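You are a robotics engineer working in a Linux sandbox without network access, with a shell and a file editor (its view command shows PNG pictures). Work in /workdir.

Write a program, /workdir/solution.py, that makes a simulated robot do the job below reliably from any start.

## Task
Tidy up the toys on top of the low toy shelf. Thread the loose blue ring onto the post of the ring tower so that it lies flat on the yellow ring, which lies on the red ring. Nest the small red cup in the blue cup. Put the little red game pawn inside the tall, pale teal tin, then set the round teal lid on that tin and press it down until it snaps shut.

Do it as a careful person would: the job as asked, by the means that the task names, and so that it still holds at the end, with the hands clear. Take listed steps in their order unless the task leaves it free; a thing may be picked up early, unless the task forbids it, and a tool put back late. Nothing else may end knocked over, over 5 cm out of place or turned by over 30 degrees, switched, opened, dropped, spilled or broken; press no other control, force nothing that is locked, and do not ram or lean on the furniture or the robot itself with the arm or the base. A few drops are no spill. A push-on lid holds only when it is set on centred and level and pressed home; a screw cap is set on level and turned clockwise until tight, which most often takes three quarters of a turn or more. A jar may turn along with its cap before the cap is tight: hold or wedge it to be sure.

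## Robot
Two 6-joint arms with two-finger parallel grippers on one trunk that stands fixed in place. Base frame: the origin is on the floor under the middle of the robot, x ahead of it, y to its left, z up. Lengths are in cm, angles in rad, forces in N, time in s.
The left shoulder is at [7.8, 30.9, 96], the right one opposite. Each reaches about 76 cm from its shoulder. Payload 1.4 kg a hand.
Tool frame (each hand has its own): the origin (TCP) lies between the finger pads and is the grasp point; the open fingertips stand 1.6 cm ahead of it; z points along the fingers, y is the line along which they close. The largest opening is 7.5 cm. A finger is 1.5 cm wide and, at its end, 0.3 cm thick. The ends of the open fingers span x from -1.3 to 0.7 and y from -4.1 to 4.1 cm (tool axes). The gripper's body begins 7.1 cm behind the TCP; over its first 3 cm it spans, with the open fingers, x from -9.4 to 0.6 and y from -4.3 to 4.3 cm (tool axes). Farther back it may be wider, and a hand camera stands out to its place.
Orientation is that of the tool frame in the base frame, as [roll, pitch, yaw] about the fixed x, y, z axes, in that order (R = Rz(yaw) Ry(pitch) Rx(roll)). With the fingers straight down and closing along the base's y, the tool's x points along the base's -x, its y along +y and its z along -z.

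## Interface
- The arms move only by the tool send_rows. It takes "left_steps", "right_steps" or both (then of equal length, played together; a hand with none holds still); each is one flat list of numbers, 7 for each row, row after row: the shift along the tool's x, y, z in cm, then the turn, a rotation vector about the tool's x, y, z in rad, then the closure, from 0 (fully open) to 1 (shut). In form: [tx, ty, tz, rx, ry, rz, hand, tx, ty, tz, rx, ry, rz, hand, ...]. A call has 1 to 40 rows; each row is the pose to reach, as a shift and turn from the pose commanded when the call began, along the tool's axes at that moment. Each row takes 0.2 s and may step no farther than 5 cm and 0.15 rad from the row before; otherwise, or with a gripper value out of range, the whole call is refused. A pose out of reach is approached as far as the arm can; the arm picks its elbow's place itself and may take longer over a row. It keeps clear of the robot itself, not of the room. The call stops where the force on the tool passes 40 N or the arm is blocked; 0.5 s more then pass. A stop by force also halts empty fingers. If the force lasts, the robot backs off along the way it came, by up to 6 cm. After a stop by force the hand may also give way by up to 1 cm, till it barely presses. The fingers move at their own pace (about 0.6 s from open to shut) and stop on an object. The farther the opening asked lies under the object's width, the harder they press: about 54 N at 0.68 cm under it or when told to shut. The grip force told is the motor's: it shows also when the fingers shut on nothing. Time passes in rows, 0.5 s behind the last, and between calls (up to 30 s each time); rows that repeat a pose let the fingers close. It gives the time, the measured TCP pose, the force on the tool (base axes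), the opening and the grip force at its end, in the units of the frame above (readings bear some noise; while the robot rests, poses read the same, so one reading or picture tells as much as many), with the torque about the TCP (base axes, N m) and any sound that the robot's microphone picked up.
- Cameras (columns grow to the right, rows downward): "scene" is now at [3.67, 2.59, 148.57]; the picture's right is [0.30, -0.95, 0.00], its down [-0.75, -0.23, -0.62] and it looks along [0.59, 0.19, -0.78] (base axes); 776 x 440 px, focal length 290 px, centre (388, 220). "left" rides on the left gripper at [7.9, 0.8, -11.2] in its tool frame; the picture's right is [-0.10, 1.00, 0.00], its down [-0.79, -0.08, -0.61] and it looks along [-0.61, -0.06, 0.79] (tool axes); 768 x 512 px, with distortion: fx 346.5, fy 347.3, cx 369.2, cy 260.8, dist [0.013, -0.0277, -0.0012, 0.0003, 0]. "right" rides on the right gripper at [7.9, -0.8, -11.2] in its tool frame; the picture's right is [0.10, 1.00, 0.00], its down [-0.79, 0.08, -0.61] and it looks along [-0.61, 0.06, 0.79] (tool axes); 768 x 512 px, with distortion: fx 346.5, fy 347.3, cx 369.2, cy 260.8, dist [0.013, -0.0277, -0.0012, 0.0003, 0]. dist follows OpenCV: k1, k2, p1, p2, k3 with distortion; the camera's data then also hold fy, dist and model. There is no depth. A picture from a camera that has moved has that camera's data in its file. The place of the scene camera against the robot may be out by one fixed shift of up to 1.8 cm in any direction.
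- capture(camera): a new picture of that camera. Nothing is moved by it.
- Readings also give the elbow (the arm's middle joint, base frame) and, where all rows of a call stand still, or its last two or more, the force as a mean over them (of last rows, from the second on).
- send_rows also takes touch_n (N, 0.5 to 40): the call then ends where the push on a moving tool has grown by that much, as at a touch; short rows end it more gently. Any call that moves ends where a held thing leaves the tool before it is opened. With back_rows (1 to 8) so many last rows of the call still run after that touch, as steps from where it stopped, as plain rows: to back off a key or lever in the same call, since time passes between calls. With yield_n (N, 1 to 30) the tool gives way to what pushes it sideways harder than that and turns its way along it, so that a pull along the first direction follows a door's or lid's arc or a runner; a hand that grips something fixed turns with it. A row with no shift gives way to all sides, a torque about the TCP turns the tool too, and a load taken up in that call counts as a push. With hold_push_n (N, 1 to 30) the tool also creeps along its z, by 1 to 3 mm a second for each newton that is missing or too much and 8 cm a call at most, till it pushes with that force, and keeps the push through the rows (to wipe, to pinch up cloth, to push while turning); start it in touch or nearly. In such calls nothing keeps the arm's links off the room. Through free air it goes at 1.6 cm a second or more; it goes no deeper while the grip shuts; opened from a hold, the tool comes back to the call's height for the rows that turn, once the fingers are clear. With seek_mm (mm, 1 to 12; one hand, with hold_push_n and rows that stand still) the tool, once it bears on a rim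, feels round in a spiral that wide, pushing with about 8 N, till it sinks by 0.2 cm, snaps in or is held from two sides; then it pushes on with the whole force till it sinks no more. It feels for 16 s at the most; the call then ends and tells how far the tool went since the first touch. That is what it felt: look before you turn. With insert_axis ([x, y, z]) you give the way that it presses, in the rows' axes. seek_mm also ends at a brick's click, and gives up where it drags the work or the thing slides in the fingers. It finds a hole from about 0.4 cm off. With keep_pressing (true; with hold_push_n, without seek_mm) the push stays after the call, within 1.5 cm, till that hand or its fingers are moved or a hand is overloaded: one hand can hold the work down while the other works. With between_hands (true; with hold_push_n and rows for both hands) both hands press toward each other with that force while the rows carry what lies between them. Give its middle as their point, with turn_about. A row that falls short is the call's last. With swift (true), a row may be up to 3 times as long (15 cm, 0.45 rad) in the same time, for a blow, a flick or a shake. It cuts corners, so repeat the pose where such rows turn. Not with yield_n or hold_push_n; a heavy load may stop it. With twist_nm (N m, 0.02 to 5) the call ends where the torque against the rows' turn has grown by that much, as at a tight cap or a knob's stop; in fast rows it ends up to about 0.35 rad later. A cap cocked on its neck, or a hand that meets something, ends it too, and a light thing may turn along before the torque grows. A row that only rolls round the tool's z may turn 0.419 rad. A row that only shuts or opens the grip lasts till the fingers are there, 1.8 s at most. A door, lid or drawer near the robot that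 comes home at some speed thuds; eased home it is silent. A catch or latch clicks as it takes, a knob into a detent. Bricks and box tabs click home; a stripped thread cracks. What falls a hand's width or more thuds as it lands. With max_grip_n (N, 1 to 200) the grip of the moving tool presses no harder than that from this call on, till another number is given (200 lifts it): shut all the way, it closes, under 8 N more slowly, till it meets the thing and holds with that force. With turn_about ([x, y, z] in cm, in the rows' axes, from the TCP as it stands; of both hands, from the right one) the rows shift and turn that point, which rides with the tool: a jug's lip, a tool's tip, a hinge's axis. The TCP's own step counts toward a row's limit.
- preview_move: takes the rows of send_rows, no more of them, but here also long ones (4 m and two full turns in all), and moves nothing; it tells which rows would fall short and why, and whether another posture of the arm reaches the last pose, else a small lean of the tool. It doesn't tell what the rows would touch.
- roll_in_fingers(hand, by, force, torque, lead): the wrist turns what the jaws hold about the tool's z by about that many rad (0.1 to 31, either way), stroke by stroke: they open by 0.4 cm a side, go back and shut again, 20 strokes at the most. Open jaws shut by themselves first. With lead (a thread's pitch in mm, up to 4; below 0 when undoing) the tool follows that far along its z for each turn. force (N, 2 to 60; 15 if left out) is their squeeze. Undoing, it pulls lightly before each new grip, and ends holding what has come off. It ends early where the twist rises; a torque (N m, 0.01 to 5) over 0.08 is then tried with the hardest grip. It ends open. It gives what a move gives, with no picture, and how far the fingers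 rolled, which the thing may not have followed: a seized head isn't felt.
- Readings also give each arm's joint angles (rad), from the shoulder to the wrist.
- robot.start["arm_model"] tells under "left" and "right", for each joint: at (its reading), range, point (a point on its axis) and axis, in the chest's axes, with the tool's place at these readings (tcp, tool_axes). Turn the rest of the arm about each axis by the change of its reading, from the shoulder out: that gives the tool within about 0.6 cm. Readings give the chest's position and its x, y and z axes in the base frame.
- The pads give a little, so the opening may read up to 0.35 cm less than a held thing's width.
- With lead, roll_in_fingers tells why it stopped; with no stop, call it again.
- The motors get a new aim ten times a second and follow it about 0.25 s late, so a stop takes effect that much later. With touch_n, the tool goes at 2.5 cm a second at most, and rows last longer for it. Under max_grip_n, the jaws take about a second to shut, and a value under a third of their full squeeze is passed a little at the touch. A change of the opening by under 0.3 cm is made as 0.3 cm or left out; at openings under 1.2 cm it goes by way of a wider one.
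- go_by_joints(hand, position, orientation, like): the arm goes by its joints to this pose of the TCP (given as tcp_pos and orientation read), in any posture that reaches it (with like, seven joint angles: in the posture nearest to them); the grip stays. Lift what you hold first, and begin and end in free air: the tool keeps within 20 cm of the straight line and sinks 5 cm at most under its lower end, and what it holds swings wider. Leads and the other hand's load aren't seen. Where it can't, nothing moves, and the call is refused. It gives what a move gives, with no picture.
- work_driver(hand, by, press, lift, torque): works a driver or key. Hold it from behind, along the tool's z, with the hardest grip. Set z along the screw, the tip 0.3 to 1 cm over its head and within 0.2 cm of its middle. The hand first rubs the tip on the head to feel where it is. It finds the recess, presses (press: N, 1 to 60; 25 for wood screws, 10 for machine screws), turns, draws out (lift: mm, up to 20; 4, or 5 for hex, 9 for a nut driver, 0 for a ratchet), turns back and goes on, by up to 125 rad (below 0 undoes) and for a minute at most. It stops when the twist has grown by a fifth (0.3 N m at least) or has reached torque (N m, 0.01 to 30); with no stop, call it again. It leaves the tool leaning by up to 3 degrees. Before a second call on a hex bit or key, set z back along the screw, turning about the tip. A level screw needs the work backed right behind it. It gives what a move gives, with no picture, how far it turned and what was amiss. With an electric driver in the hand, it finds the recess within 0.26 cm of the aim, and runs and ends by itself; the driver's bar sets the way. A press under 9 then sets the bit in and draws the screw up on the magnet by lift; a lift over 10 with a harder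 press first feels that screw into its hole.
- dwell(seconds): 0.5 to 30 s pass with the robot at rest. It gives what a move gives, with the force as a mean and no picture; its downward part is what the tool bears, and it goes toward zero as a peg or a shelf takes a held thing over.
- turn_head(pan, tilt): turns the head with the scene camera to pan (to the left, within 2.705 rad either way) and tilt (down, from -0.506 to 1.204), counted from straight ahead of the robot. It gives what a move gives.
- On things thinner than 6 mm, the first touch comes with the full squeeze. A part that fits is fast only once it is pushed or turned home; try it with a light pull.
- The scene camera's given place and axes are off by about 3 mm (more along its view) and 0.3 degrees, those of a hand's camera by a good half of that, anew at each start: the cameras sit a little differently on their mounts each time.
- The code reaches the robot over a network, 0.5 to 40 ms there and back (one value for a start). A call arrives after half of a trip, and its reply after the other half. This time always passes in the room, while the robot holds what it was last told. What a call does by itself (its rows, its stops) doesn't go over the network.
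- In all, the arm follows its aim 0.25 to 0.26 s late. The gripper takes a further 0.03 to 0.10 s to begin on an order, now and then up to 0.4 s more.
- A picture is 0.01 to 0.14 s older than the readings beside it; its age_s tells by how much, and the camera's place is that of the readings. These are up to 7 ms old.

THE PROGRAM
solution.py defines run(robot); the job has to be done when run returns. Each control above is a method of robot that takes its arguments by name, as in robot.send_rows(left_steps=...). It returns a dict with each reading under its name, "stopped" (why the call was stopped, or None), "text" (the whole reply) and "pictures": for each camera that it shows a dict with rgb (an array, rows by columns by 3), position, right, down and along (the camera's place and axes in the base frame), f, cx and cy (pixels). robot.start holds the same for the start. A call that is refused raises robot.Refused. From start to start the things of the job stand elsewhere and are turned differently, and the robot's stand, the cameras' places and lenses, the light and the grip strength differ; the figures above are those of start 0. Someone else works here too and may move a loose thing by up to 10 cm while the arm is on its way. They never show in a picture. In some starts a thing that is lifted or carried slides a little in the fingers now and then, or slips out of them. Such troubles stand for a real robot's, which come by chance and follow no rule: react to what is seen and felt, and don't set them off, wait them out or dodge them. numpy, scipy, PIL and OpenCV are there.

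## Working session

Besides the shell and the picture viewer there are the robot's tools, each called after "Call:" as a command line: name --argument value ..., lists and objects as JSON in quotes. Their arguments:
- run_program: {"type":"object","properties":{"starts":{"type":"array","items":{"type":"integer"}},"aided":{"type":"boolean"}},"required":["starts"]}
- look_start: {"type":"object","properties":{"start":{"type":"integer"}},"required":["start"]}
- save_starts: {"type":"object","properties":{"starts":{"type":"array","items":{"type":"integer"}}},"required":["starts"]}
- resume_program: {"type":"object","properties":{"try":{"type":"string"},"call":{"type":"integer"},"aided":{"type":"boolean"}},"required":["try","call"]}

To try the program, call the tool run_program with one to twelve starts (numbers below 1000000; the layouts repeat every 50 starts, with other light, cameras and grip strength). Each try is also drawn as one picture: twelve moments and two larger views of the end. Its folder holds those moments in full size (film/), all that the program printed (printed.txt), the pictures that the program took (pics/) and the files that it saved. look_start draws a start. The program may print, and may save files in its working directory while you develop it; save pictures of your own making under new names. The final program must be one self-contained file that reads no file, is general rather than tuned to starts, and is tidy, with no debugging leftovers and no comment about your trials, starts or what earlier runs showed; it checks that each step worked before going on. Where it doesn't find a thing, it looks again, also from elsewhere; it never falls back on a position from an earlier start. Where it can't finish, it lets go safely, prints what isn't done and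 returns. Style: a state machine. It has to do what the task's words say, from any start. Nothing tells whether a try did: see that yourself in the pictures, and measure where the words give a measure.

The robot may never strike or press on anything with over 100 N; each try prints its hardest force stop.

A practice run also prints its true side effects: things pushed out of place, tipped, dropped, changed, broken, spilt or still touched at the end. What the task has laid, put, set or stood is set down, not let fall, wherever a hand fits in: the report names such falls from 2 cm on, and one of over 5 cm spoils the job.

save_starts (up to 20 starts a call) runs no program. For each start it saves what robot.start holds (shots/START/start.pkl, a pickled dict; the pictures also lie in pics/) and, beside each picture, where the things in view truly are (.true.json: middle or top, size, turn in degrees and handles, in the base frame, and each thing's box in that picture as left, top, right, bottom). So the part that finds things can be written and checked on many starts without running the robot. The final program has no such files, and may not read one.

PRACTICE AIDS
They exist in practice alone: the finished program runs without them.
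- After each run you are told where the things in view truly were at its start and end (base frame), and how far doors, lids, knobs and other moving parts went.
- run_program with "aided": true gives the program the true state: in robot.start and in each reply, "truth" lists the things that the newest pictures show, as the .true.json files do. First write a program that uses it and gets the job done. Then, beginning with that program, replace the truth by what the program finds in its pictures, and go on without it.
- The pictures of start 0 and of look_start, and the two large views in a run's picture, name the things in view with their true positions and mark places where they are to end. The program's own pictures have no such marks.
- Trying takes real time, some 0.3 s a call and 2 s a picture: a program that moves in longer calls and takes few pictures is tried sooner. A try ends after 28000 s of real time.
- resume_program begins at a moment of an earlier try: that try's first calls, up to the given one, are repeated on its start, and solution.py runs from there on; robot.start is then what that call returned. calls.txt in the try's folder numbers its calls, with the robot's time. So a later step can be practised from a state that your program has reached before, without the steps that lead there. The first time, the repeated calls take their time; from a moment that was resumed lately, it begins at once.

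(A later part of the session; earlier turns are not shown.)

```bash
cd /workdir && cat src/h_tidier.py
```

```text
# ----------------------------------------------------------------------------- the state machine

HEAD_POSES = [(0.0, 1.0), (0.3, 0.85), (-0.3, 1.15)]
SEARCH_SIDES = (0, 18, -18, 36, -36)
HELD_FAST = spread(0.04, 0.04, 0.006, 0.006)
SLID = spread(0.4, 0.4, 0.08, 0.08)
LID_SHIFTS = (0, 0, 0.15, -0.15, 0, 0.3, -0.3)
MOST_SETBACKS = 9


class State(Enum):
    SURVEY = auto()
    CHOOSE = auto()
    SEARCH = auto()
    INSPECT = auto()
    PLAN = auto()
    REACH = auto()
    GRASP = auto()
    CARRY = auto()
    LOWER = auto()
    SEAT = auto()
    PRESS = auto()
    LIFT_OFF = auto()
    RELEASE = auto()
    CHECK = auto()
    RECOVER = auto()
    SET_DOWN = auto()
    GIVE_UP = auto()
    DONE = auto()


class Tidier:
    """Each state is a method that returns the next state, or raises a Setback."""

    def __init__(self, robot):
        self.robot = robot
        self.hands = [Hand(robot, side) for side in ("left", "right")]
        self.hand = self.hands[0]
        self.shelf = self.view = None
        self.job = self.plan_made = self.stance = self.grip = None
        self.pushes, self.is_in_line, self.lid_is_shut, self.fell_over_target = 0, False, False, False
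        self.done, self.missed, self.setbacks = set(), set(), Counter()

    def run(self):
        state = State.SURVEY
        while state is not State.DONE:
            try:
                state = getattr(self, state.name.lower())()
            except (Setback, self.robot.Refused, np.linalg.LinAlgError) as setback:
                print(f"{state.name}: {setback}")
                self.setbacks[self.job] += 1
                state = State.RECOVER if self.setbacks[self.job] < 2 * MOST_SETBACKS else State.GIVE_UP
        for job in JOBS:
            print(f"{'Done' if job in self.done else 'NOT done'}: {job.wording}")

    # ---- seeing

    def look(self, *needed, wary=False):
        """Takes a picture with the working hand and updates its pose, its grip and the things.

        Tells which things have been moved. A needed one has to show; if wary, so has any in view.
        """
        hand, shelf, before = self.hand, self.shelf, dict(self.shelf.things)
        view = self.view = hand.view()
        shelf.balance(view, hand.side)
        leans = [0] if hand.has_looked else [0, -0.07, 0.07]
        fit, things, camera = max((self.fit_hand_view(view, [a, b, 0]) for a in leans for b in leans),
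                                  key=lambda outcome: outcome[0].confirmed)
        lost = []
        if doubted := self.doubted(fit.matches):
            view.pose = camera if fit.confirmed > 60 else hand.pose @ hand.mount
            shelf.search(view, doubted, sure=0.8)
            lost = [name for name in doubted if name not in shelf.things and fit.matches[name].share < 0.2]
            shelf.things = before | shelf.things
            fit, things, camera = self.fit_hand_view(view, change_to(view.pose, hand.pose @ hand.mount)[3:])
        seen = {name for name, match in fit.matches.items() if match.is_fair}
        shelf.things.update({thing.name: thing for thing in things if thing.name in seen})
        if seen:
            hand.learn(camera @ inverse(hand.mount), fit.doubt)
        view.pose = hand.pose @ hand.mount
        if self.grip is not None and (self.fit_grip(view) or self.job is PAWN):
            seen.add(self.job.thing)
        for name in [*needed, *(name for name in lost if wary and name not in self.missed)]:
            if name not in seen:
                self.missed.add(name)
                if self.job and name == self.job.thing:
                    shelf.things.pop(name, None)
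                raise Setback(f"the {name} does not show where it should be")
        return [name for name, thing in before.items() if length(shelf.things[name].middle - thing.middle) > 2
                or length(shelf.things[name].axis - thing.axis) > 0.4]

    def doubted(self, matches):
        """The things that don't fit a hand's view as they should. The job's own has to fit well."""
        least = dict.fromkeys(matches, 0.35)
        if self.job is not None:
            least[self.job.thing] = 0.7
            if self.shelf.is_at_target(self.job):
                least[self.job.target] = 0
        return [name for name, match in matches.items() if match.expected > 20 and match.share < least[name]]

    def fit_hand_view(self, view, lean):
        """Fits copies of the things to a hand's view, starting with the tool turned by lean."""
        hand = self.hand
        tool = nudged(hand.pose, np.r_[0, 0, 0, lean])
        view.pose = tool @ hand.mount
        things = self.shelf.copies()
        standing = STANDING if hand.has_looked else ON_SHELF / 4
        doubts = {thing.name: LOOSE if thing.is_loose else standing for thing in things}
        held = None
        if self.grip is not None:
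            held = Thing(self.job.thing, tool @ self.grip)
            things.append(held)
        reaches = (24, 16, 10, 6, 4, 3, 3) if hand.has_looked else (40, 30, 20, 12, 8, 5, 3, 3)
        return fit_view(view, things, doubts, reaches, hand.pose_doubt(), tool[:3, 3], held), things, view.pose

    def fit_grip(self, view):
        """Refines how the thing sits in the fingers, or finds it anew where it has slid."""
        name, others = self.job.thing, self.shelf.things.values()
        kept, slid = (Thing(name, self.hand.pose @ self.grip) for _ in range(2))
        fit_view(view, [slid, *others], {name: SLID}, (24, 16, 10, 6, 4))
        outcomes = []
        for held, trust in ((kept, 1.0), (slid, 0.85)):
            held.parts = [replace(part, look=part.look and "plain") for part in held.parts]
            match = fit_view(view, [held, *others], {name: HELD_FAST}, (4, 3, 3)).matches[name]
            outcomes.append((trust * match.confirmed, match, held))
        _, match, held = max(outcomes, key=lambda outcome: outcome[0])
        if match.is_fair:
            self.grip = inverse(self.hand.pose) @ held.pose
        return match.is_fair

    def sees_into_tin(self):
        """Whether a new picture has the tin's dark opening where it belongs."""
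        tin, lid = self.shelf.things["tin"], Thing("lid", self.hand.pose @ self.grip)
        _, _, offsets = measure(self.hand.view(), replace(tin, parts=tin.parts[:1]), [lid], 12)
        return np.isfinite(offsets).sum() > 0.4 * len(offsets)

    def look_from_head(self, pan, tilt):
        """Takes a scene picture and searches it for the toys that are not where they were."""
        self.robot.turn_head(pan=pan, tilt=tilt)
        view = View(self.robot.capture(camera="scene")["pictures"]["scene"])
        self.shelf = shelf = self.shelf or Shelf(view)
        shelf.balance(view, "scene")
        if "plant" not in shelf.things:
            shelf.find_plant(view)
        things = shelf.copies()
        fit = fit_view(view, things, {thing.name: STANDING for thing in things}, (8, 5, 3, 3),
                       spread(1.5, 1.5, 0.007, 0.007), view.pose[:3, 3])
        kept = {thing.name for thing in things if fit.matches[thing.name].share > 0.5 and not thing.is_loose
                and length(thing.place - shelf.things[thing.name].place) < 1}
        shelf.search(view, [name for name in self.toys_out() if name not in kept], sure=0.5)

    def toys_out(self):
        """The toys that are neither put away nor in the hand."""
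        away = [job.thing for job in JOBS if job in self.done or (job is self.job and self.grip is not None)]
        return [name for name in TOYS if name not in away]

    def missing(self):
        return [name for name in self.toys_out() if name not in self.shelf.things]

    def is_met(self):
        """Whether the job's thing is where it belongs, by all that has been seen and heard."""
        job, shelf = self.job, self.shelf
        if not shelf.is_at_target(job):
            return False
        if job in (PAWN, LID):
            return job is PAWN or self.lid_is_shut
        thing = shelf.things[job.thing]
        miss = thing.place - shelf.seated(job).place
        return length(miss[:2]) < 0.8 and miss[2] < 0.7 and thing.tilt < 0.15

    # ---- moving

    @property
    def planner(self):
        return Planner(self.shelf, self.hand)

    @property
    def load(self):
        """Points of the held thing in the tool frame."""
        return None if self.grip is None else Thing(self.job.thing, self.grip).points

    def use(self, hand):
        if hand is not self.hand:
            self.park()
            self.hand = hand

    def travel(self, joints, watching=True):
        """Goes there over the toys. False where it halts because one of them has been moved."""
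        for stop in self.planner.route(joints, self.load):
            self.hand.swing_to(stop, pace=2.5 if self.grip is None else 1.6)
            if self.grip is not None:
                self.check_grip()
            if watching and self.look(wary=True):
                return False
        return True

    def park(self):
        parked = PARKED * [self.hand.inward, 1, 1, 1, 1, 1]
        if np.abs(self.hand.joints - parked).max() > 0.1:
            self.travel(parked, watching=False)

    def go_and_see(self, thing):
        """Looks at the thing from above with the hand that is best placed, or that holds a toy."""
        hands = self.hands if self.grip is None else [self.hand]
        stance, hand = max(((Planner(self.shelf, hand).view_stance(thing), hand) for hand in hands),
                           key=lambda pair: pair[0].merit + (pair[1] is self.hand))
        if stance.pose is not None:
            self.use(hand)
            self.travel(hand.joints_for(stance.pose), watching=False)
        self.look()

    def is_over_target(self):
        target = self.shelf.things.get(self.job.target)
        return target is not None and length((self.hand.pose[:3, 3] - target.place)[:2]) < target.radius + 1

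    def rise(self):
        """Lifts the hand a little. Over the target it goes straight up till it is above the rim."""
        hand = self.hand
        lowest = carry(hand.pose, finger_points(0) if self.grip is None else self.load)[:, 2].min()
        if self.is_over_target():
            hand.slide_to(shifted(hand.pose, UP * max(SHELF_TOP + self.job.rim + RUN_UP - lowest, 0)))
        elif lowest < TRAVEL_HEIGHT - 3:
            hand.slide_to(backed(shifted(hand.pose, UP), 3))

    def pick_pose(self):
        return grasp_pose(self.job, self.shelf.things[self.job.thing], self.plan_made.tilt, self.plan_made.heading)

    def place_pose(self, height):
        """The tool's pose that has the held thing's foot so high above the target's foot."""
        hold = self.stance.hold if self.job is PAWN else self.grip
        return tool_for(hold, self.shelf.things[self.job.target].place + UP * height, self.stance.heading)

    def line_up(self, goal, way, aside, up, *needed):
        """Approaches the goal till a picture shows the hand no farther aside and up or down from it.

        False where a thing has been moved.
        """
        for attempt in range(5):
            self.hand.approach(goal(), way)
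            if self.look(*needed):
                return False
            miss = change_to(goal(), self.hand.pose)
            if length(miss[:2]) < aside * (1 + 0.35 * attempt) and abs(miss[2]) < up + 0.06 * attempt:
                return True
        raise Setback(f"the hand does not come into line with the {needed[-1]}")

    def holds(self):
        return -0.7 < self.hand.reading("gripper_width") - self.job.width < 0.4

    def check_grip(self):
        if not self.holds():
            raise Setback(f"the fingers do not hold the {self.job.thing} "
                          f"(opening {self.hand.reading('gripper_width')} cm)")

    def has_snapped(self):
        self.lid_is_shut |= self.job is LID and "snap" in self.hand.sounds
        return self.job is LID and self.lid_is_shut

    # ---- the states

    def survey(self):
        """With the arms out of the way, finds the toys."""
        if self.shelf is None:
            for hand in self.hands:
                hand.reset_aim()
                hand.swing_to(np.r_[hand.joints[0], PARKED[1:]])
                hand.swing_to(PARKED * [hand.inward, 1, 1, 1, 1, 1])
        else:
            self.park()
        for head_pose in HEAD_POSES:
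            self.look_from_head(*head_pose)
            if not self.missing():
                break
        for hand in self.hands:
            if not hand.has_looked:
                self.use(hand)
                self.travel(OVERLOOKING * [hand.inward, 1, 1, 1, 1, 1], watching=False)
                self.look()
                self.park()
        return State.CHOOSE

    def choose(self):
        """Takes up the next job that is still to do."""
        left = [job for job in JOBS if job not in self.done and self.setbacks[job] < MOST_SETBACKS
                and (job is not LID or PAWN in self.done)]
        if not left:
            self.park()
            return State.DONE
        self.job = left[0]
        if {self.job.thing, self.job.target} & set(self.missing()):
            return State.SEARCH
        has_fallen = self.shelf.things[self.job.thing].tilt > 0.3
        return State.INSPECT if has_fallen or self.shelf.is_at_target(self.job) else State.PLAN

    def search(self):
        """Looks for what the job lacks with the hands' cameras, from above each part of the shelf.

        A pawn that has slipped out right over the tin and lies nowhere else is in the tin.
        """
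        job, shelf = self.job, self.shelf
        for side in SEARCH_SIDES:
            self.go_and_see(Thing("pawn", frame([shelf.back - 11, side, SHELF_TOP])))
            shelf.search(self.view, self.missing(), sure=0.8)
            if job.thing in shelf.things and job.target in shelf.things:
                return State.CHOOSE
        if job is PAWN and self.fell_over_target and job.target in shelf.things:
            shelf.things[job.thing] = shelf.seated(job)
            return State.CHECK
        self.setbacks[job] += 2
        raise Setback(f"not to be found: {', '.join(self.missing())}")

    def inspect(self):
        """Takes a close look at a thing that seems to have fallen over or to be on its target."""
        self.go_and_see(self.shelf.things[self.job.thing])
        return State.CHECK if self.is_met() else State.PLAN

    def plan(self):
        self.plan_made = plan_job(self.shelf, self.hands, self.job)
        self.use(self.plan_made.hand)
        return State.REACH

    def reach(self):
        """Brings the open fingers round the thing, looking at it on the way."""
        hand, name, way = self.hand, self.job.thing, way_back(self.pick_pose())
        hand.set_fingers(self.job.opening)
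        arrived = (self.travel(hand.joints_for(backed(self.pick_pose(), STAND_OFF)))
                   and self.line_up(lambda: backed(self.pick_pose(), RUN_UP), way, 0.6, 0.8, name)
                   and self.line_up(self.pick_pose, way, 0.25, 0.3, name))
        if not arrived:
            self.setbacks[self.job] += 0.5
        return State.GRASP if arrived else State.CHOOSE

    def grasp(self):
        """Shuts the fingers on the thing and lifts it."""
        hand, job = self.hand, self.job
        hand.set_fingers(0, job.force)
        self.check_grip()
        self.grip = inverse(hand.pose) @ self.shelf.things.pop(job.thing).pose
        self.grip[1, 3] = 0
        hand.sounds, self.pushes, self.lid_is_shut, self.fell_over_target = "", 0, False, False
        self.rise()
        self.check_grip()
        self.look(job.thing)
        return State.CARRY

    def carry(self):
        """Takes the thing to above its target."""
        self.stance = self.planner.place_stance(self.job, self.grip)
        if self.stance.pose is None or self.stance.merit < -6:
            self.setbacks[self.job] += 1
            return State.SET_DOWN
        above = self.place_pose(self.job.rim + HOVER + RUN_UP)
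        if not self.travel(self.hand.joints_for(above)):
            return self.carry_anew()
        return State.SEAT if self.job is LID else State.LOWER

    def carry_anew(self):
        self.setbacks[self.job] += 0.5
        return State.CARRY if self.setbacks[self.job] < MOST_SETBACKS else State.SET_DOWN

    def lower(self):
        """Lines the thing up over the target's rim, and lowers it as far as the fingers can go."""
        hand, job = self.hand, self.job
        if not self.line_up(lambda: self.place_pose(job.rim + HOVER), UP, job.tolerance, 0.7, job.thing, job.target):
            return self.carry_anew()
        for height in np.linspace(job.rim, self.stance.height, int((job.rim - self.stance.height) / 2.5) + 2)[1:]:
            hand.slide_to(self.place_pose(height), pace=0.5)
            if change_to(hand.pose, self.place_pose(height))[2] > 1.3:
                raise Setback(f"the {job.thing} does not go down")
        self.check_grip()
        if job.target in self.look(job.target):
            raise Setback(f"the {job.target} has been moved")
        return State.RELEASE

    def seat(self):
        """Sets the lid on the middle of the rim, or a little beside it where it has not gone home there."""
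        hand, job = self.hand, self.job
        for _ in range(3):
            if hand.leeway(self.place_pose(job.rim + RUN_UP)) < 0.02:
                return self.carry_anew()
            hand.slide_to(self.place_pose(job.rim + RUN_UP))
            if self.look(job.thing, job.target):
                return self.carry_anew()
            if length(change_to(self.place_pose(job.rim + RUN_UP), hand.pose) * [1, 1, 0, 20, 20, 0]) < 0.6:
                break
        shift = LID_SHIFTS[int(self.pushes)]
        goal = shifted(self.place_pose(job.rim - 0.2), turn(self.stance.heading * UP) @ [shift, 0, 0])
        hand.approach(goal, UP)
        hand.trim[2] = 0
        self.is_in_line = length(change_to(goal, hand.pose)[:2]) < job.tolerance
        self.check_grip()
        return State.PRESS

    def press(self):
        """Pushes harder and harder till the lid has snapped, then eases off. One set askew is spared."""
        self.pushes += 1 if self.is_in_line else 0.5
        for force in (6, 11, 15, 19, 24) if self.is_in_line else (6, 11, 15):
            if force < 15 or not self.has_snapped():
                with suppress(Setback):
                    self.hand.push_down(force)
                self.check_grip()
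        self.hand.push_down(2)
        return State.RELEASE if self.has_snapped() else State.LIFT_OFF

    def lift_off(self):
        """Lifts a lid that has not snapped. If the tin comes along, it is shut after all."""
        hand, start = self.hand, self.hand.pose
        hand.slide_to(self.place_pose(self.job.rim + RUN_UP), pace=0.5)
        self.check_grip()
        if self.has_snapped() or not self.sees_into_tin():
            self.lid_is_shut = True
            hand.slide_to(start, pace=0.4)
            return State.PRESS
        if self.pushes >= len(LID_SHIFTS):
            raise Setback("the lid does not snap shut")
        return State.SEAT

    def release(self):
        """Opens the fingers and draws them away."""
        hand, job = self.hand, self.job
        clear = self.place_pose(job.rim + HOVER) if job is PAWN else shifted(hand.pose, 2.5 * UP)
        hand.set_fingers(job.release_opening)
        self.grip, self.shelf.things[job.thing] = None, self.shelf.seated(job)
        hand.slide_to(clear)
        hand.slide_to(backed(hand.pose, 4))
        if job is PAWN:
            self.look(job.target)
            self.shelf.search(self.view, [job.thing], sure=0.8)
        else:
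            self.look(job.thing)
        return State.CHECK

    def check(self):
        """Ticks the job off if the thing is where it belongs."""
        if not self.is_met():
            raise Setback(f"the {self.job.thing} does not sit right on the {self.job.target}")
        self.shelf.join(self.job)
        self.done.add(self.job)
        return State.SURVEY

    def recover(self):
        """Gets the hand free after a setback, and takes stock of what it holds."""
        hand, job = self.hand, self.job
        if job is None:
            return State.SURVEY
        hand.take(self.robot.dwell(seconds=1.0))
        if self.grip is not None and not self.holds():
            self.grip, self.fell_over_target = None, self.is_over_target()
        if self.grip is None:
            if hand.opening == 0:
                hand.set_fingers(job.release_opening)
            self.rise()
            return State.SURVEY
        if self.has_snapped():
            return State.RELEASE
        self.rise()
        if self.setbacks[job] % 3 >= 2 or self.setbacks[job] >= MOST_SETBACKS or self.pushes >= len(LID_SHIFTS):
            return State.SET_DOWN
        self.go_and_see(self.shelf.things[job.target])
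        return State.CARRY

    def set_down(self):
        """Sets the held thing on the shelf, to be taken anew. A fallen cup tips upright there."""
        hand, job = self.hand, self.job
        stance = self.planner.rest_stance(job, self.grip)
        if stance.pose is None:
            return State.GIVE_UP
        self.travel(hand.joints_for(backed(stance.pose, STAND_OFF)), watching=False)
        if self.look():
            raise Setback("a toy has been moved")
        lowest = carry(stance.pose, self.load)[:, 2].min()
        hand.approach(shifted(stance.pose, UP * (SHELF_TOP - lowest)), way_back(stance.pose))
        foot = (hand.pose @ self.grip)[:2, 3]
        hand.set_fingers(job.opening)
        self.grip, self.shelf.things[job.thing] = None, Thing(job.thing, frame([*foot, SHELF_TOP]))
        hand.slide_to(backed(hand.pose, STAND_OFF))
        return State.SURVEY

    def give_up(self):
        """Lowers what the hand holds till it rests on something, lets go and draws the hand away."""
        hand = self.hand
        with suppress(Setback, self.robot.Refused):
            if self.grip is not None:
                way_down = SHELF_TOP - carry(hand.pose, self.load)[:, 2].min()
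                hand.send([shifted(hand.aim, way_down * UP)], touch_n=10)
        with suppress(Setback, self.robot.Refused):
            self.grip = None
            hand.set_fingers(FULL_OPENING)
            hand.slide_to(backed(hand.pose, STAND_OFF))
            if self.shelf is not None:
                self.park()
        return State.DONE


def run(robot):
    Tidier(robot).run()
```

```bash
cd /workdir && cat src/c_vision.py src/d_shelf.py
```

```text
# ----------------------------------------------------------------------------- pictures

LEAST_CONTRAST = {"red": 0.2, "blue": 0.25, "yellow": 0.2, "teal": 0.045, "dark": 0.45, "plain": 0.16}


def likeness(look, colours):
    """How much the colours have of a look, largely regardless of the light's strength."""
    red, green, blue = colours[..., 0], colours[..., 1], colours[..., 2]
    if look == "red":
        return (red - green) / (red + green + 12)
    if look == "blue":
        return (blue - red) / (blue + red + 12)
    if look == "teal":
        return np.minimum((green - red) / (green + red + 20), 0.12)
    if look == "yellow":
        return (green - blue) / (green + blue + 40) - 2 * np.maximum(likeness("red", colours) - 0.17, 0)
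    return -np.log(red + green + blue + 30)


class View:
    """A picture with its camera. blind marks the pixels that the robot itself covers."""

    def __init__(self, picture):
        axes = np.column_stack([picture["right"], picture["down"], picture["along"]])
        self.pose = frame(picture["position"], Rotation.from_matrix(axes).as_matrix())
        self.focal = np.array([picture["f"], picture.get("fy", picture["f"])])
        self.centre = np.array([picture["cx"], picture["cy"]])
        self.distortion = np.array(picture.get("dist", np.zeros(5)), float)
        self.image = np.asarray(picture["rgb"], np.float32)[..., :3]
        self.blind = np.zeros(self.image.shape[:2], np.uint8)

    def project(self, points):
        local = carry(inverse(self.pose), points)
        x, y = (local[..., :2] / np.maximum(local[..., 2:], 0.5)).T
        k1, k2, p1, p2, k3 = self.distortion
        square = np.minimum(x * x + y * y, 2.2)
        gain = 1 + square * (k1 + square * (k2 + square * k3))
        bent = np.array([x * gain + 2 * p1 * x * y + p2 * (square + 2 * x * x),
                         y * gain + 2 * p2 * x * y + p1 * (square + 2 * y * y)])
        return bent.T * self.focal + self.centre

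    def depth(self, points):
        return (points - self.pose[:3, 3]) @ self.pose[:3, 2]

    def on_level(self, pixels, height):
        """Where the rays through the pixels meet the level plane of that height."""
        flat = (np.asarray(pixels, float).reshape(-1, 1, 2) - self.centre) / self.focal
        flat = cv2.undistortPoints(flat, np.eye(3), self.distortion).reshape(-1, 2)
        rays = np.c_[flat, np.ones(len(flat))] @ self.pose[:3, :3].T
        return self.pose[:3, 3] + rays * (height - self.pose[2, 3]) / rays[:, 2:]

    def colours(self, pixels):
        pixels = pixels.astype(np.float32)
        return cv2.remap(self.image, pixels[..., 0], pixels[..., 1], cv2.INTER_LINEAR,
                         borderMode=cv2.BORDER_REPLICATE)

    def shows(self, pixels):
        rows, columns = self.blind.shape
        x, y = np.round(pixels).astype(int).T
        inside = (x > 3) & (x < columns - 4) & (y > 3) & (y < rows - 4)
        return (inside & (self.blind[np.clip(y, 0, rows - 1), np.clip(x, 0, columns - 1)] == 0)).T

    def paint(self, mask, points, margin=0, value=1):
        """Fills the convex hull of the points in the mask."""
        points = points[self.depth(points) > 1]
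        if len(points) > 2:
            hull = cv2.convexHull(np.round(self.project(points) * 8).astype(np.int32))
            cv2.fillConvexPoly(mask, hull, value, shift=3)
            if margin:
                cv2.polylines(mask, [hull], True, value, 2 * margin, shift=3)


def hidden(eye, points, things):
    """Which of the points have one of the things between them and the eye."""
    covered = np.zeros(len(points), bool)
    reach = np.linalg.norm(points - eye, axis=1)
    rays = (points - eye) / reach[:, None]
    for thing in things:
        middle = thing.middle - eye
        along = rays @ middle
        chord = thing.radius ** 2 + thing.height ** 2 / 4 - (middle @ middle - along ** 2)
        half = np.sqrt(np.maximum(chord, 0))
        first, last = along - half, np.minimum(along + half, reach - 0.1)
        near = np.flatnonzero((chord > 0) & (last > first))
        if len(near):
            steps = np.linspace(first[near], last[near], 24).T
            covered[near] |= (thing.distance(eye + rays[near, None] * steps[..., None]) < -0.05).any(axis=1)
    return covered


def outline(view, thing, part):
    """Points along the part's outline in the picture, and the outward normals there."""
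    points = carry(thing.pose, part.points)
    eye = carry(inverse(thing.pose), view.pose[:3, 3])
    if view.depth(points).min() < 1 or (part.is_opening and eye[2] < part.heights[0] + 2):
        return np.zeros((0, 3)), np.zeros((0, 2))
    pixels = view.project(points)
    order = cv2.convexHull(pixels.astype(np.float32), returnPoints=False).ravel()
    order = np.r_[order, order[0]]
    sides = np.diff(pixels[order], axis=0)
    spans = np.linalg.norm(sides, axis=1) + 1e-9
    walked = np.r_[0, np.cumsum(spans)]
    stops = np.linspace(0, walked[-1], int(np.clip(walked[-1] / 4, 16, 100)), endpoint=False) + 0.01
    side = np.searchsorted(walked, stops) - 1
    share = ((stops - walked[side]) / spans[side])[:, None]
    normals = np.c_[sides[side, 1], -sides[side, 0]] / spans[side, None]
    return points[order[side]] * (1 - share) + points[order[side + 1]] * share, normals


def find_edges(view, look, pixels, normals, reach):
    """How far along each normal the edge of that look lies (px), nan where there is none."""
    offsets = np.arange(-reach - 4, reach + 5)
    lines = pixels[:, None] + normals[:, None] * offsets[:, None]
    across = normals[:, None, ::-1] * [1, -1]
    colours = sum(view.colours(lines + across * k) for k in (-1, 0, 1)) / 3
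    inner = (colours[:, 1:-7] + colours[:, 2:-6]) / 2
    outer = (colours[:, 6:-2] + colours[:, 7:-1]) / 2
    if look == "plain":
        contrast = np.linalg.norm(np.log((inner + 15) / (outer + 15)), axis=2)
    else:
        contrast = likeness(look, inner) - likeness(look, outer)
    sharpness = np.linalg.norm(colours[:, 5:-3] - colours[:, 3:-5], axis=2)
    sharpness /= np.linalg.norm(inner - outer, axis=2) + 5
    merit = contrast * np.minimum(sharpness, 1) * (1 - 0.4 * (offsets[4:-4] / reach) ** 2)
    best = np.argmax(np.where(view.shows(lines[:, 4:-4]), merit, -1), axis=1)
    each = np.arange(len(pixels))
    step = inner[each, best] - outer[each, best]
    window = colours[each[:, None], best[:, None] + np.arange(2, 7)] - outer[each, best][:, None]
    filled = np.einsum("nkc,nc->nk", window, step) / ((step ** 2).sum(axis=1)[:, None] + 1e-6)
    found = offsets[best + 4] + np.clip(filled, 0, 1).sum(axis=1) - 2.5
    least = LEAST_CONTRAST[look] * (1 if reach > 4 else 0.6)
    good = (contrast[each, best] > least) & (best > 0) & (best < 2 * reach)
    return np.where(good, found, np.nan)


def backdrop(view, part, things):
    """A mask of where other parts of the same colour show, against which the part has no edge."""
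    mask = np.zeros_like(view.blind)
    for thing in sorted(things, key=lambda thing: -view.depth(thing.place)):
        alike = [other for other in thing.parts if other is not part and other.look == part.look]
        for other in alike:
            view.paint(mask, carry(thing.pose, other.points))
        for other in thing.parts:
            if alike and other.is_opening:
                view.paint(mask, carry(thing.pose, other.points), value=0)
    return mask


def measure(view, thing, things, reach):
    """The thing's visible outline points, their normals, and the offsets to the edges found."""
    found = [(np.zeros((0, 3)), np.zeros((0, 2)), np.zeros(0))]
    for part in thing.parts:
        if part.look is None or (part.look == "plain" and reach > 5):
            continue
        points, normals = outline(view, thing, part)
        pixels = view.project(points)
        keep = view.shows(pixels)
        keep[keep] = ~hidden(view.pose[:3, 3], points[keep], things)
        if not part.is_opening and keep.any():
            x, y = np.round(pixels[keep] + 2 * normals[keep]).astype(int).T
            keep[keep] = backdrop(view, part, things)[y, x] == 0
        if keep.any():
            found.append((points[keep], normals[keep],
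                          find_edges(view, part.look, pixels[keep], normals[keep], reach)))
    return [np.concatenate(column) for column in zip(*found)]


@dataclass
class Match:
    """How many outline points of a thing should show, and how many lie on an edge."""
    expected: int = 0
    confirmed: float = 0.0

    @property
    def share(self):
        return self.confirmed / max(self.expected, 1)

    @property
    def weight(self):
        return 2 * self.confirmed - self.expected

    @property
    def is_fair(self):
        return self.confirmed > 10 and self.share > 0.35


@dataclass
class Fit:
    """The matches by name, the change of the camera's pose, and the doubt left about that."""
    matches: dict
    change: np.ndarray
    doubt: np.ndarray

    @property
    def confirmed(self):
        return sum(match.confirmed for match in self.matches.values())


def pixel_slopes(view, points, normals):
    """How fast each point's pixel moves along its normal as the point moves in space."""
    local = carry(inverse(view.pose), points)
    along = normals * view.focal / local[:, 2:]
    return np.c_[along, -(along * local[:, :2]).sum(axis=1) / local[:, 2]] @ view.pose[:3, :3].T


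def robust_step(rows, misses, prior, total, reach):
    """One least-squares step that passes over stray edges, and the information behind it."""
    step = np.zeros(len(prior))
    for scale in np.geomspace(reach, max(reach / 6, 0.7), 5):
        weights = 1 / (1 + ((misses - rows @ step) / scale) ** 2) ** 2 / max(scale, 1.2) ** 2
        information = (rows.T * weights) @ rows + prior
        step = np.linalg.solve(information, rows.T @ (weights * misses) - prior @ total)
    return step, information


def fit_view(view, things, doubts, reaches, camera_doubt=None, pivot=(0, 0, 0), held=None):
    """Moves the camera and the things till their outlines lie on the picture's edges.

    doubts gives for each thing to be fitted the covariance of its pose, and camera_doubt that
    of the camera, which turns about the pivot. The held thing rides with the camera.
    """
    fitted = [thing for thing in things if thing.name in doubts]
    camera_doubt = 1e-10 * np.eye(6) if camera_doubt is None else camera_doubt
    prior = np.linalg.inv(block_diag(camera_doubt, *[doubts[thing.name] for thing in fitted]))
    total, pivot, matches = np.zeros(len(prior)), frame(pivot), {}
    for reach in reaches:
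        rows, misses, owners, slack = [np.zeros((0, len(prior)))], [np.zeros(0)], [], []
        for k, thing in enumerate(fitted):
            points, normals, offsets = measure(view, thing, things, reach)
            matches[thing.name] = Match(len(points))
            seen = np.isfinite(offsets)
            points, slopes = points[seen], pixel_slopes(view, points[seen], normals[seen])
            row = np.zeros((len(points), len(prior)))
            row[:, 6 * k + 6:6 * k + 12] = np.c_[slopes, np.cross(points - thing.place, slopes)]
            if thing is not held:
                row[:, :6] = -np.c_[slopes, np.cross(points - pivot[:3, 3], slopes)]
            rows.append(row)
            misses.append(offsets[seen])
            owners += [thing.name] * len(points)
            slack.extend(np.hypot(0.8, 0.07 * np.linalg.norm(slopes, axis=1)))
        rows, misses = np.vstack(rows), np.concatenate(misses)
        step, information = robust_step(rows, misses, prior, total, reach)
        for name, miss in zip(owners, (misses - rows @ step) / slack):
            matches[name].confirmed += np.exp(-miss ** 2 / 2)
        total += step
        for k, thing in enumerate(fitted):
            thing.pose = nudged(thing.pose, step[6 * k + 6:6 * k + 12])
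        motion = nudged(pivot, step[:6]) @ inverse(pivot)
        view.pose, pivot = motion @ view.pose, frame(carry(motion, pivot[:3, 3]))
        if held is not None:
            held.pose = motion @ held.pose
    return Fit(matches, total[:6], np.linalg.inv(information)[:6, :6])


# ----------------------------------------------------------------------------- the shelf

SHELF_DEPTH = 31.0
WOOD = np.array([1.19, 1.0, 0.6])
ON_SHELF = spread(1.5, 0.01, 0.001, 0.4)
STANDING = spread(0.4, 0.02, 0.002, 0.1)
LOOSE = spread(0.5, 0.8, 0.1, 0.1)


def level_grid(xs, ys):
    return np.stack(np.broadcast_arrays(xs[:, None], ys[None], SHELF_TOP), axis=-1)


class Shelf:
    """The shelf's top, which reaches from front to the wall at back, and the things on it."""

    def __init__(self, view):
        xs = np.arange(45, 95, 0.5)
        colours = view.colours(view.project(level_grid(xs, np.arange(-25.0, 30.0))))
        greyness = np.median(likeness("blue", colours), axis=1)
        self.back = xs[1:-1][np.argmax(greyness[2:] - greyness[:-2])]
        self.front = self.back - SHELF_DEPTH
        self.things = {}
        self.shapes = dict(SHAPES)
        self.gains = {}

    def balance(self, view, camera):
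        """Takes the camera's colour cast out of the view, as judged by the shelf's wood."""
        if camera not in self.gains:
            grid = level_grid(np.arange(self.front + 5, self.back - 5), np.arange(-25.0, 30.0))
            pixels = view.project(grid.reshape(-1, 3))
            wood = np.median(view.colours(pixels[None])[0][view.shows(pixels)], axis=0)
            self.gains[camera] = np.clip(WOOD * wood[1] / wood, 0.7, 1.4).astype(np.float32)
        view.image = view.image * self.gains[camera]

    def find_plant(self, view):
        """Marks the room that the pot plant's leaves take."""
        red, green, blue = np.moveaxis(view.image, 2, 0)
        leaves = ((green > 1.08 * red) & (green > 1.5 * blue) & (green > 25)).astype(np.uint8)
        count, labels, stats, _ = cv2.connectedComponentsWithStats(cv2.dilate(leaves, np.ones((9, 9))))
        for label in sorted(range(1, count), key=lambda label: -stats[label, cv2.CC_STAT_AREA]):
            points = view.on_level(np.argwhere((labels == label) & (leaves > 0))[:, ::-1], SHELF_TOP + 22)
            x, y = np.median(points[:, 0]), np.percentile(points[:, 1], 1) + 16
            if len(points) > 400 and self.front < x < self.back:
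                self.things["plant"] = Thing("plant", frame([x, y, SHELF_TOP]))
                return

    def distance(self, points):
        """How far the points lie above the shelf or in front of it, at the least."""
        return np.maximum(points[..., 2] - SHELF_TOP, self.front - 1 - points[..., 0])

    def copies(self):
        return [replace(thing) for thing in self.things.values() if thing.name in TOYS]

    def seated(self, job):
        """The job's thing where it is meant to end."""
        return Thing(job.thing, frame(self.things[job.target].place + UP * job.seat), is_loose=True)

    def is_at_target(self, job):
        """Whether the job's thing lies on or in its target, however well."""
        thing, target = self.things.get(job.thing), self.things.get(job.target)
        if thing is None or target is None:
            return False
        return length((thing.middle - target.place)[:2]) < 0.7 * target.radius

    def join(self, job):
        """Makes a toy that has been put away a part of the one that bears it."""
        del self.things[job.thing]
        self.things[job.target].parts = self.shapes[job.target] = job.end_shape

    def likely_places(self, view, thing, count):
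        """The places where a patch of the thing's colour and size stands out most."""
        part = thing.parts[0]
        grid = level_grid(np.arange(self.front - 1, self.back, 0.7), np.arange(-50, 45, 0.7))
        places = grid.reshape(-1, 3)
        for other in self.things.values():
            if other.name != "plant":
                places = places[other.distance(places + 0.3 * UP) > 0.6 * part.radii.min()]
        low, high = (0, thing.height) if thing.name == "pawn" else part.heights[[0, -1]]
        middles = places + UP * (low + high) / 2
        rays = middles - view.pose[:3, 3]
        rays /= np.linalg.norm(rays, axis=1)[:, None]
        steep, flat = -rays[:, 2:], np.linalg.norm(rays[:, :2], axis=1)[:, None] + 1e-6
        right = np.cross(rays, UP) / flat
        up = np.cross(right, rays) * (part.radii.max() * steep + (high - low) / 2 * flat)
        angles = np.linspace(0, 2 * np.pi, 10, endpoint=False)[:, None]
        rim = right[:, None] * part.radii.max() * np.cos(angles) + up[:, None] * np.sin(angles)
        inner, outer = (view.project(middles[:, None] + size * rim) for size in (0.55, 1.4))
        contrast = likeness(part.look, view.colours(inner)) - likeness(part.look, view.colours(outer))
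        merit = (contrast * view.shows(inner)).mean(axis=1)
        found = []
        while len(found) < count and merit.max() > 0.3 * LEAST_CONTRAST[part.look]:
            found.append(places[np.argmax(merit)])
            merit[np.linalg.norm(places - found[-1], axis=1) < part.radii.max() + 1] = 0
        return found

    def upsets(self, thing):
        """The ways in which a thing that seems to stand there may lean or lie instead."""
        yield replace(thing, is_loose=True)
        for tilt in FALLEN_TILTS.get(thing.name, ()):
            for heading in np.linspace(0, 2 * np.pi, 8 if tilt < np.pi else 1, endpoint=False):
                fallen = replace(thing, pose=frame(0, turn(heading * UP) @ turn([0, tilt, 0])))
                under = np.r_[fallen.middle[:2], fallen.points[:, 2].min()]
                yield replace(fallen, pose=shifted(fallen.pose, thing.place - under))

    def tried(self, view, guesses, trust=1.0):
        """Those of the guessed things that can be fitted to the view, with weight and match."""
        for guess in guesses:
            thing = replace(guess)
            scale = view.focal[0] / max(view.depth(thing.place), 10)
            reaches = [max(3, round(scale * reach)) for reach in (1.6, 1.0, 0.6, 0.3, 0, 0)]
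            doubts = {thing.name: LOOSE if thing.is_loose else ON_SHELF}
            match = fit_view(view, [thing, *self.things.values()], doubts, reaches).matches[thing.name]
            sunk = guess.points[:, 2].min() - thing.points[:, 2].min()
            if match.share > 0.5 and match.confirmed > 9 and sunk < 0.7:
                yield trust * match.weight, match, thing

    def candidates(self, view, name, known, sure, with_upsets):
        """Things of that name that fit the view. Upset ones count only where no other is sure."""
        standing = [Thing(name, frame(place), self.shapes[name])
                    for place in self.likely_places(view, Thing(name, np.eye(4), self.shapes[name]), 4)]
        guesses = standing + [thing for thing in known if thing.name == name]
        for job in JOBS:
            if job.thing == name and job.target in self.things:
                guesses.append(self.seated(job))
            if job.target == name and job.thing not in self.things and job is not PAWN:
                guesses += [replace(thing, parts=job.end_shape) for thing in guesses]
        found = sorted(self.tried(view, guesses), key=lambda candidate: -candidate[0])
        if found and found[0][1].share > sure:
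            return [candidate for candidate in found if candidate[1].share > sure]
        upsets = [upset for thing in standing for upset in self.upsets(thing)]
        return found + list(self.tried(view, upsets, trust=0.8)) if with_upsets else []

    def has_room_for(self, thing):
        """Whether the thing stays out of the others, but for the one that is meant to take it."""
        targets = [job.target for job in JOBS if job.thing == thing.name and thing.is_loose]
        return all(other.distance(thing.middle) > 0.5 * thing.radius
                   for other in self.things.values() if other.name not in targets)

    def search(self, view, names, sure):
        """Finds those things in the view, the surest first. What the view can't show stays as it was."""
        known = [self.things.pop(name) for name in names if name in self.things]
        for with_upsets in (False, True):
            found = [candidate for name in names if name not in self.things
                     for candidate in self.candidates(view, name, known, sure, with_upsets)]
            for _, _, thing in sorted(found, key=lambda candidate: -candidate[0]):
                if thing.name not in self.things and self.has_room_for(thing):
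                    self.things[thing.name] = replace(thing, parts=self.shapes[thing.name])
        for thing in known:
            if len(measure(view, thing, [thing, *self.things.values()], 3)[0]) < 12:
                self.things.setdefault(thing.name, thing)
```

```bash
cd /workdir && cat src/e_hand_shape.py src/f_hand.py
```

```text
# ----------------------------------------------------------------------------- the robot's shape

# Cuts through a finger in the tool frame: z, least x, greatest x, thickness.
FINGER_CUTS = [(1.6, -0.4, 0.6, 0.3), (1.0, -1.2, 0.6, 0.4), (-1.05, -3.0, 0.6, 0.85),
               (-4.3, -6.8, 0.6, 2.3), (-5.3, -9.3, 0.6, 2.8), (-7.1, -9.4, 0.6, 2.8)]
# Edges of an open finger that its camera sees, as lines through points in the tool frame.
FINGER_EDGES = [[(0.6, 4.1, 1.2), (0.6, 4.49, -0.95), (0.6, 6.0, -4.65)],
                [(-4.0, 3.94, -2.2), (-2.0, 3.8, -0.1), (-1.4, 3.79, 0.6)]]


def gripper_pieces(opening):
    """Convex pieces, by their corners in the tool frame, that make up fingers and slides."""
    pieces = [box_corners((-9.4, 0.6), (-4.4, 4.4), (-5.8, -8.6))]
    for side in (-1, 1):
        cuts = [box_corners((low, high), side * (opening / 2 + np.array([0, thick])), [z])
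                for z, low, high, thick in FINGER_CUTS]
        pieces += [np.vstack(pair) for pair in zip(cuts, cuts[1:])]
    return pieces


@cache
def finger_points(opening):
    """Points on the fingers' outer faces, in the tool frame."""
    cuts = np.array(FINGER_CUTS[::-1]).T
    points = []
    for z in np.arange(1.6, -5.9, -0.5):
        low, high, thick = (np.interp(z, cuts[0], column) for column in cuts[1:])
        points += [(x, side * (opening / 2 + thick), z) for side in (-1, 1)
                   for x in np.linspace(low, high, int(high - low) + 2)]
    return np.array(points)


# Balls (x, y, z, radius) in the tool frame that take in the gripper's body and its camera.
BODY_BALLS = np.array(
    [(x, y, -6.6, 0.5) for x in np.linspace(-8.9, 0.1, 10) for y in np.linspace(-3.9, 3.9, 9)]
    + [(x, y, -9.0, 1.2) for x in np.linspace(-8.2, -0.6, 4) for y in (-3.2, 0, 3.2)]
    + [(x, 0, -12.0, 1.4) for x in (0.0, 2.0, 4.0, 6.0)]
    + [(8.5, y, -12.0, 2.3) for y in (-0.8, 0.8)]
    + [(-4.4, 0, z, 3.4) for z in (-11.0, -14.0)])


class Arm:
    """Kinematics. The joints are swing, shoulder, elbow, wrist pitch, wrist side and roll."""
    SHOULDER_OUT, UPPER, FORE, FORE_BEND, WRIST, HAND, TCP_ASIDE = 2.0, 26.4, 25.22, 0.2402, 7.4, 16.63, 4.4
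    LOW = np.array([-2.0, -1.53, 0.47, -1.53, -1.53, -2.05])
    HIGH = np.array([2.0, 2.05, 3.05, 1.53, 1.53, 2.05])

    def __init__(self, start, side):
        points = np.array(start["arm_model"][side]["point"]) + start["chest position"]
        self.base = np.r_[points[0, :2], points[1, 2]]

    def chain(self, joints):
        """The tool's pose, the joints' places and their axes."""
        swing, shoulder, elbow, pitch, side, roll = joints
        out = np.array([np.cos(swing), np.sin(swing), 0])
        aside = np.array([-out[1], out[0], 0])

        def leaning(angle):
            return np.sin(angle) * out + np.cos(angle) * UP

        link, under = leaning(shoulder + elbow + pitch), leaning(shoulder + elbow + pitch + np.pi / 2)
        places = np.cumsum([self.base, self.SHOULDER_OUT * out, self.UPPER * leaning(shoulder),
                            self.FORE * leaning(shoulder + elbow - self.FORE_BEND),
                            self.WRIST * link, np.zeros(3)], axis=0)
        z = np.cos(side) * link + np.sin(side) * aside
        across = np.cos(side) * aside - np.sin(side) * link
        x = np.cos(roll) * under + np.sin(roll) * across
        y = np.cos(roll) * across - np.sin(roll) * under
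        pose = frame(places[5] + self.HAND * z + self.TCP_ASIDE * x, np.column_stack([x, y, z]))
        return pose, places, np.array([UP, aside, aside, aside, -under, z])

    def pose(self, joints):
        return self.chain(joints)[0]

    def joints(self, pose, least_elbow=FORE_BEND):
        """The joints for a pose; for one beyond reach, those that stretch toward it."""
        x, _, z, place = pose[:3].T
        wrist = place - self.HAND * z - self.TCP_ASIDE * x - self.base
        swing = np.arctan2(wrist[1], wrist[0])
        out = np.array([np.cos(swing), np.sin(swing), 0])
        aside = np.array([-out[1], out[0], 0])
        side, lean = np.arcsin(z @ aside), np.arctan2(z @ out, z[2]) % (2 * np.pi)
        link, under = np.sin(lean) * out + np.cos(lean) * UP, np.cos(lean) * out - np.sin(lean) * UP
        roll = np.arctan2(x @ (np.cos(side) * aside - np.sin(side) * link), x @ under)
        far = wrist @ out - self.SHOULDER_OUT - self.WRIST * np.sin(lean)
        high = wrist[2] - self.WRIST * np.cos(lean)
        cosine = (far ** 2 + high ** 2 - self.UPPER ** 2 - self.FORE ** 2) / (2 * self.UPPER * self.FORE)
        bend = max(np.arccos(np.clip(cosine, -1, 1)), least_elbow - self.FORE_BEND)
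        shoulder = np.arctan2(far, high) - np.arctan2(self.FORE * np.sin(bend),
                                                      self.UPPER + self.FORE * np.cos(bend))
        elbow = bend + self.FORE_BEND
        return np.array([swing, shoulder, elbow, lean - shoulder - elbow, side, roll])

    def leeway(self, joints):
        """How far the joints are from their limits. For the elbow, the reach that is left counts."""
        spare_reach = (joints[2] - self.FORE_BEND) ** 2 / 2 - 0.01
        return float(min(*(joints - self.LOW), *(self.HIGH - joints), spare_reach))

    def link_balls(self, joints):
        """Balls (x, y, z, radius) that take in the forearm and the wrist."""
        _, places, axes = self.chain(joints)
        middles = [(places[2] + places[3]) / 2, places[3], places[4], places[4] + 6.5 * axes[4]]
        return np.c_[middles, [4.0, 5.0, 4.5, 5.0]]

    def jacobian(self, joints):
        pose, places, axes = self.chain(joints)
        return np.vstack([np.cross(axes, pose[:3, 3] - places).T, axes.T])


def tool_axes(tilt, heading):
    """Fingers down, then leaning by tilt toward the heading; they close along a level line."""
    return turn(heading * UP) @ turn([0, -tilt, 0]) @ np.diag([-1.0, 1.0, -1.0])



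# ----------------------------------------------------------------------------- a hand

STIFFNESS = np.array([8000, 8000, 8000, 2000, 1000, 1000])  # N cm / rad
FRICTION_LAG = np.array([0.004, 0.015, 0.007, 0.009, 0.003, 0.003])  # at a reach of 50 cm
STRETCHED_ELBOW = 0.8
BACKLASH = np.array([0.0017, 0.0006, 0.0003, 0.0004, 0.0009, 0.0005])
WOBBLE = spread(0.2, 0.2, 0.005, 0.005)
RUN_UP = 2.8


class Setback(Exception):
    """A step has not worked out."""


class Hand:
    """An arm with its gripper and camera.

    The tool's true pose follows from the joints' readings and twelve errors: an offset for each
    joint and a change of the pose as a whole. A Kalman filter learns them from the pictures.
    """

    def __init__(self, robot, side):
        self.robot, self.side, self.reply = robot, side, robot.start
        self.arm = Arm(robot.start, side)
        self.inward = 1 if side == "right" else -1
        self.aim = self.arm.pose(self.joints)
        self.mount = inverse(self.aim) @ View(robot.start["pictures"][side]).pose
        self.way = np.ones(6)
        self.trim = np.zeros(3)
        self.sounds = ""
        self.opening = FULL_OPENING
        self.errors = np.zeros(12)
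        slopes = self.arm.jacobian([0, 0.3, 1.6, 1.0, 0, 0])[:3]
        offsets = np.linalg.inv(np.eye(6) / 0.07 ** 2 + slopes.T @ slopes / 0.8 ** 2)
        self.doubt = block_diag(offsets, spread(1.5, 0.3, 0.004, 0.008))
        self.has_looked = False

    # ---- where it is

    def take(self, reply):
        self.reply = reply
        self.listen(reply)

    def listen(self, reply):
        self.sounds += str(reply.get("heard") or "")

    def reading(self, name):
        return self.reply[f"{self.side}_{name}"]

    @property
    def joints(self):
        swing, shoulder, _, elbow, pitch, side, roll = self.reading("joint angles")
        return np.array([self.inward * swing, shoulder, elbow, pitch,
                         self.inward * (np.pi / 2 - side), self.inward * roll])

    @property
    def offsets(self):
        return self.errors[:6] - BACKLASH * self.way

    def pose_at(self, joints):
        return nudged(self.arm.pose(joints + self.offsets), self.errors[6:])

    @property
    def pose(self):
        return self.pose_at(self.joints)

    def joints_for(self, pose):
        least_elbow = Arm.LOW[2] + max(self.offsets[2], 0)
        return self.arm.joints(nudged(pose, -self.errors[6:]), least_elbow) - self.offsets

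    def leeway(self, pose):
        joints = self.joints_for(pose)
        return min(self.arm.leeway(joints), self.arm.leeway(joints + self.offsets))

    def error_slopes(self):
        return np.c_[self.arm.jacobian(self.joints + self.offsets), np.eye(6)]

    def pose_doubt(self):
        return self.error_slopes() @ self.doubt @ self.error_slopes().T

    def learn(self, pose, doubt):
        """Takes in the tool's pose as a picture has shown it."""
        gain = self.doubt @ self.error_slopes().T @ np.linalg.inv(self.pose_doubt())
        self.doubt = self.doubt + gain @ (doubt - self.pose_doubt()) @ gain.T
        self.errors += gain @ change_to(pose, self.pose)
        self.errors[6:] += change_to(pose, self.pose)
        self.has_looked = True

    # ---- its camera

    def view(self):
        reply = self.robot.capture(camera=self.side)
        self.listen(reply)
        view = View(reply["pictures"][self.side])
        view.pose = self.pose @ self.mount
        if not self.has_looked:
            self.find_fingers(view)
        for piece in gripper_pieces(self.reading("gripper_width")):
            view.paint(view.blind, carry(self.pose, piece), margin=6)
        return view

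    def find_fingers(self, view):
        """Corrects the camera's place on the gripper by the edges of the open fingers."""
        tool, total = self.pose, np.zeros(3)
        for reach in (16, 10, 6, 4):
            rows, misses = [], []
            for edge, side in ((edge, side) for edge in FINGER_EDGES for side in (-1, 1)):
                line = np.vstack([np.linspace(*ends, 8, endpoint=False) for ends in zip(edge, edge[1:])])
                points = carry(tool, line * [1, side, 1])
                pixels = view.project(points)
                normals = np.gradient(pixels, axis=0)[:, ::-1] * [side, -side]
                normals /= np.linalg.norm(normals, axis=1)[:, None]
                offsets = find_edges(view, "dark", pixels, normals, reach)
                rows.extend(-pixel_slopes(view, points, normals)[np.isfinite(offsets)])
                misses.extend(offsets[np.isfinite(offsets)])
            step, _ = robust_step(np.reshape(rows, (-1, 3)), np.array(misses), np.eye(3) / 0.15 ** 2,
                                  total, reach)
            total += step
            view.pose = shifted(view.pose, step)
        self.mount = inverse(tool) @ view.pose

    # ---- its moves

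    def send(self, poses, **options):
        """Commands the poses in turn. A stop is a setback."""
        steps = []
        for start, end in zip([self.aim, *poses], poses):
            change = change_to(end, start)
            count = int(max(length(change[:3]) / 4.5, length(change[3:]) / 0.13)) + 1
            steps += [nudged(start, change * (k + 1) / count) for k in range(count)]
        for first in range(0, len(steps), 40):
            rows = []
            for pose in steps[first:first + 40]:
                local = inverse(self.aim) @ pose
                rows += [*local[:3, 3], *turn_vector(local[:3, :3]), 1 - self.opening / FULL_OPENING]
            self.take(self.robot.send_rows(**{f"{self.side}_steps": list(map(float, rows))}, **options))
            self.aim = pose
            if stop := self.reply["stopped"]:
                self.reset_aim()
                raise Setback(f"the {self.side} arm was stopped: {stop}")

    def reset_aim(self):
        """Makes the pose that the arm has its commanded pose, which a stop leaves unknown."""
        place, angles = self.reading("tcp_pos"), self.reading("orientation")
        self.aim = frame(place, Rotation.from_euler("xyz", angles).as_matrix())
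        with suppress(self.robot.Refused):
            self.take(self.robot.go_by_joints(hand=self.side, position=place, orientation=angles,
                                              like=self.reading("joint angles")))

    def follow(self, path):
        """Takes the joints along the path, each led by the lag that its friction causes.

        A stretched arm goes slowly, for there the hand strays from its readings in quick moves.
        """
        start, lead, poses = self.joints, np.zeros(6), []
        reach = length((self.arm.pose(path[-1])[:3, 3] - self.arm.base)[:2])
        lag = FRICTION_LAG * [1, reach / 50, 1, 1, 1, 1]
        for last, goal in zip([start, *path], path):
            count = 1 + int(np.abs(goal - last).max() / 0.02) * (min(last[2], goal[2]) < STRETCHED_ELBOW)
            for joints in np.linspace(last, goal, count + 1)[1:]:
                lead = np.clip(lead + (goal - last) / count, -lag, lag)
                poses.append(self.arm.pose(np.clip(joints + lead, Arm.LOW - 0.03, Arm.HIGH)))
        self.way = np.where(np.abs(lead) > 0.002, np.sign(lead), self.way)
        self.doubt[6:, 6:] += WOBBLE * np.clip(np.abs(path[-1] - start).max() / 0.3, 0.1, 1)
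        self.send([*poses, poses[-1]])

    def swing_to(self, joints, pace=2.5):
        """Goes by the joints, easing in and out, at about pace cm a row."""
        start, self.trim = self.joints, np.zeros(3)
        poses = [self.arm.pose(between) for between in np.linspace(start, joints, 9)]
        changes = np.array([change_to(*pair) for pair in zip(poses, poses[1:])])
        extent = np.linalg.norm(changes * [1, 1, 1, 28, 28, 28], axis=1).sum()
        self.follow([start + (joints - start) * share for share in easing(extent / pace)])

    def slide_to(self, pose, pace=0.8):
        """Goes along a straight line, easing in and out, at about pace cm a row."""
        start = self.pose
        change = change_to(shifted(pose, self.trim), start)
        extent = length(change * [1, 1, 1, 15, 15, 15])
        self.follow([np.clip(self.joints_for(nudged(start, change * share)), Arm.LOW, Arm.HIGH)
                     for share in easing(extent / pace)])

    def approach(self, pose, way_back):
        """Comes to the pose with a run-up, since the joints stick and jump in short moves.

        What friction leaves of the way is much the same each time, and is made up for in the next.
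        """
        if change_to(self.pose, pose)[:3] @ way_back < 0.6 * RUN_UP:
            self.slide_to(shifted(pose, RUN_UP * way_back))
        self.slide_to(pose)
        self.trim = np.clip(self.trim + 0.6 * change_to(pose, self.pose)[:3], -0.5, 0.5)

    def push_down(self, force):
        """Aims each joint so far past its place that the tool pushes straight down."""
        aim = self.joints - self.arm.jacobian(self.joints)[2] * force / STIFFNESS
        start = self.arm.joints(self.aim)
        self.send([self.arm.pose(start + (aim - start) * share) for share in (0.25, 0.5, 0.75, 1, 1, 1)])

    def set_fingers(self, opening, force=30):
        self.opening = opening
        self.send([self.aim] * 2, max_grip_n=force)


def easing(rows):
    """Shares of a way, one for each of at least so many rows, with a soft start and end."""
    return (1 - np.cos(np.linspace(0, np.pi, int(rows) + 3)[1:])) / 2
```

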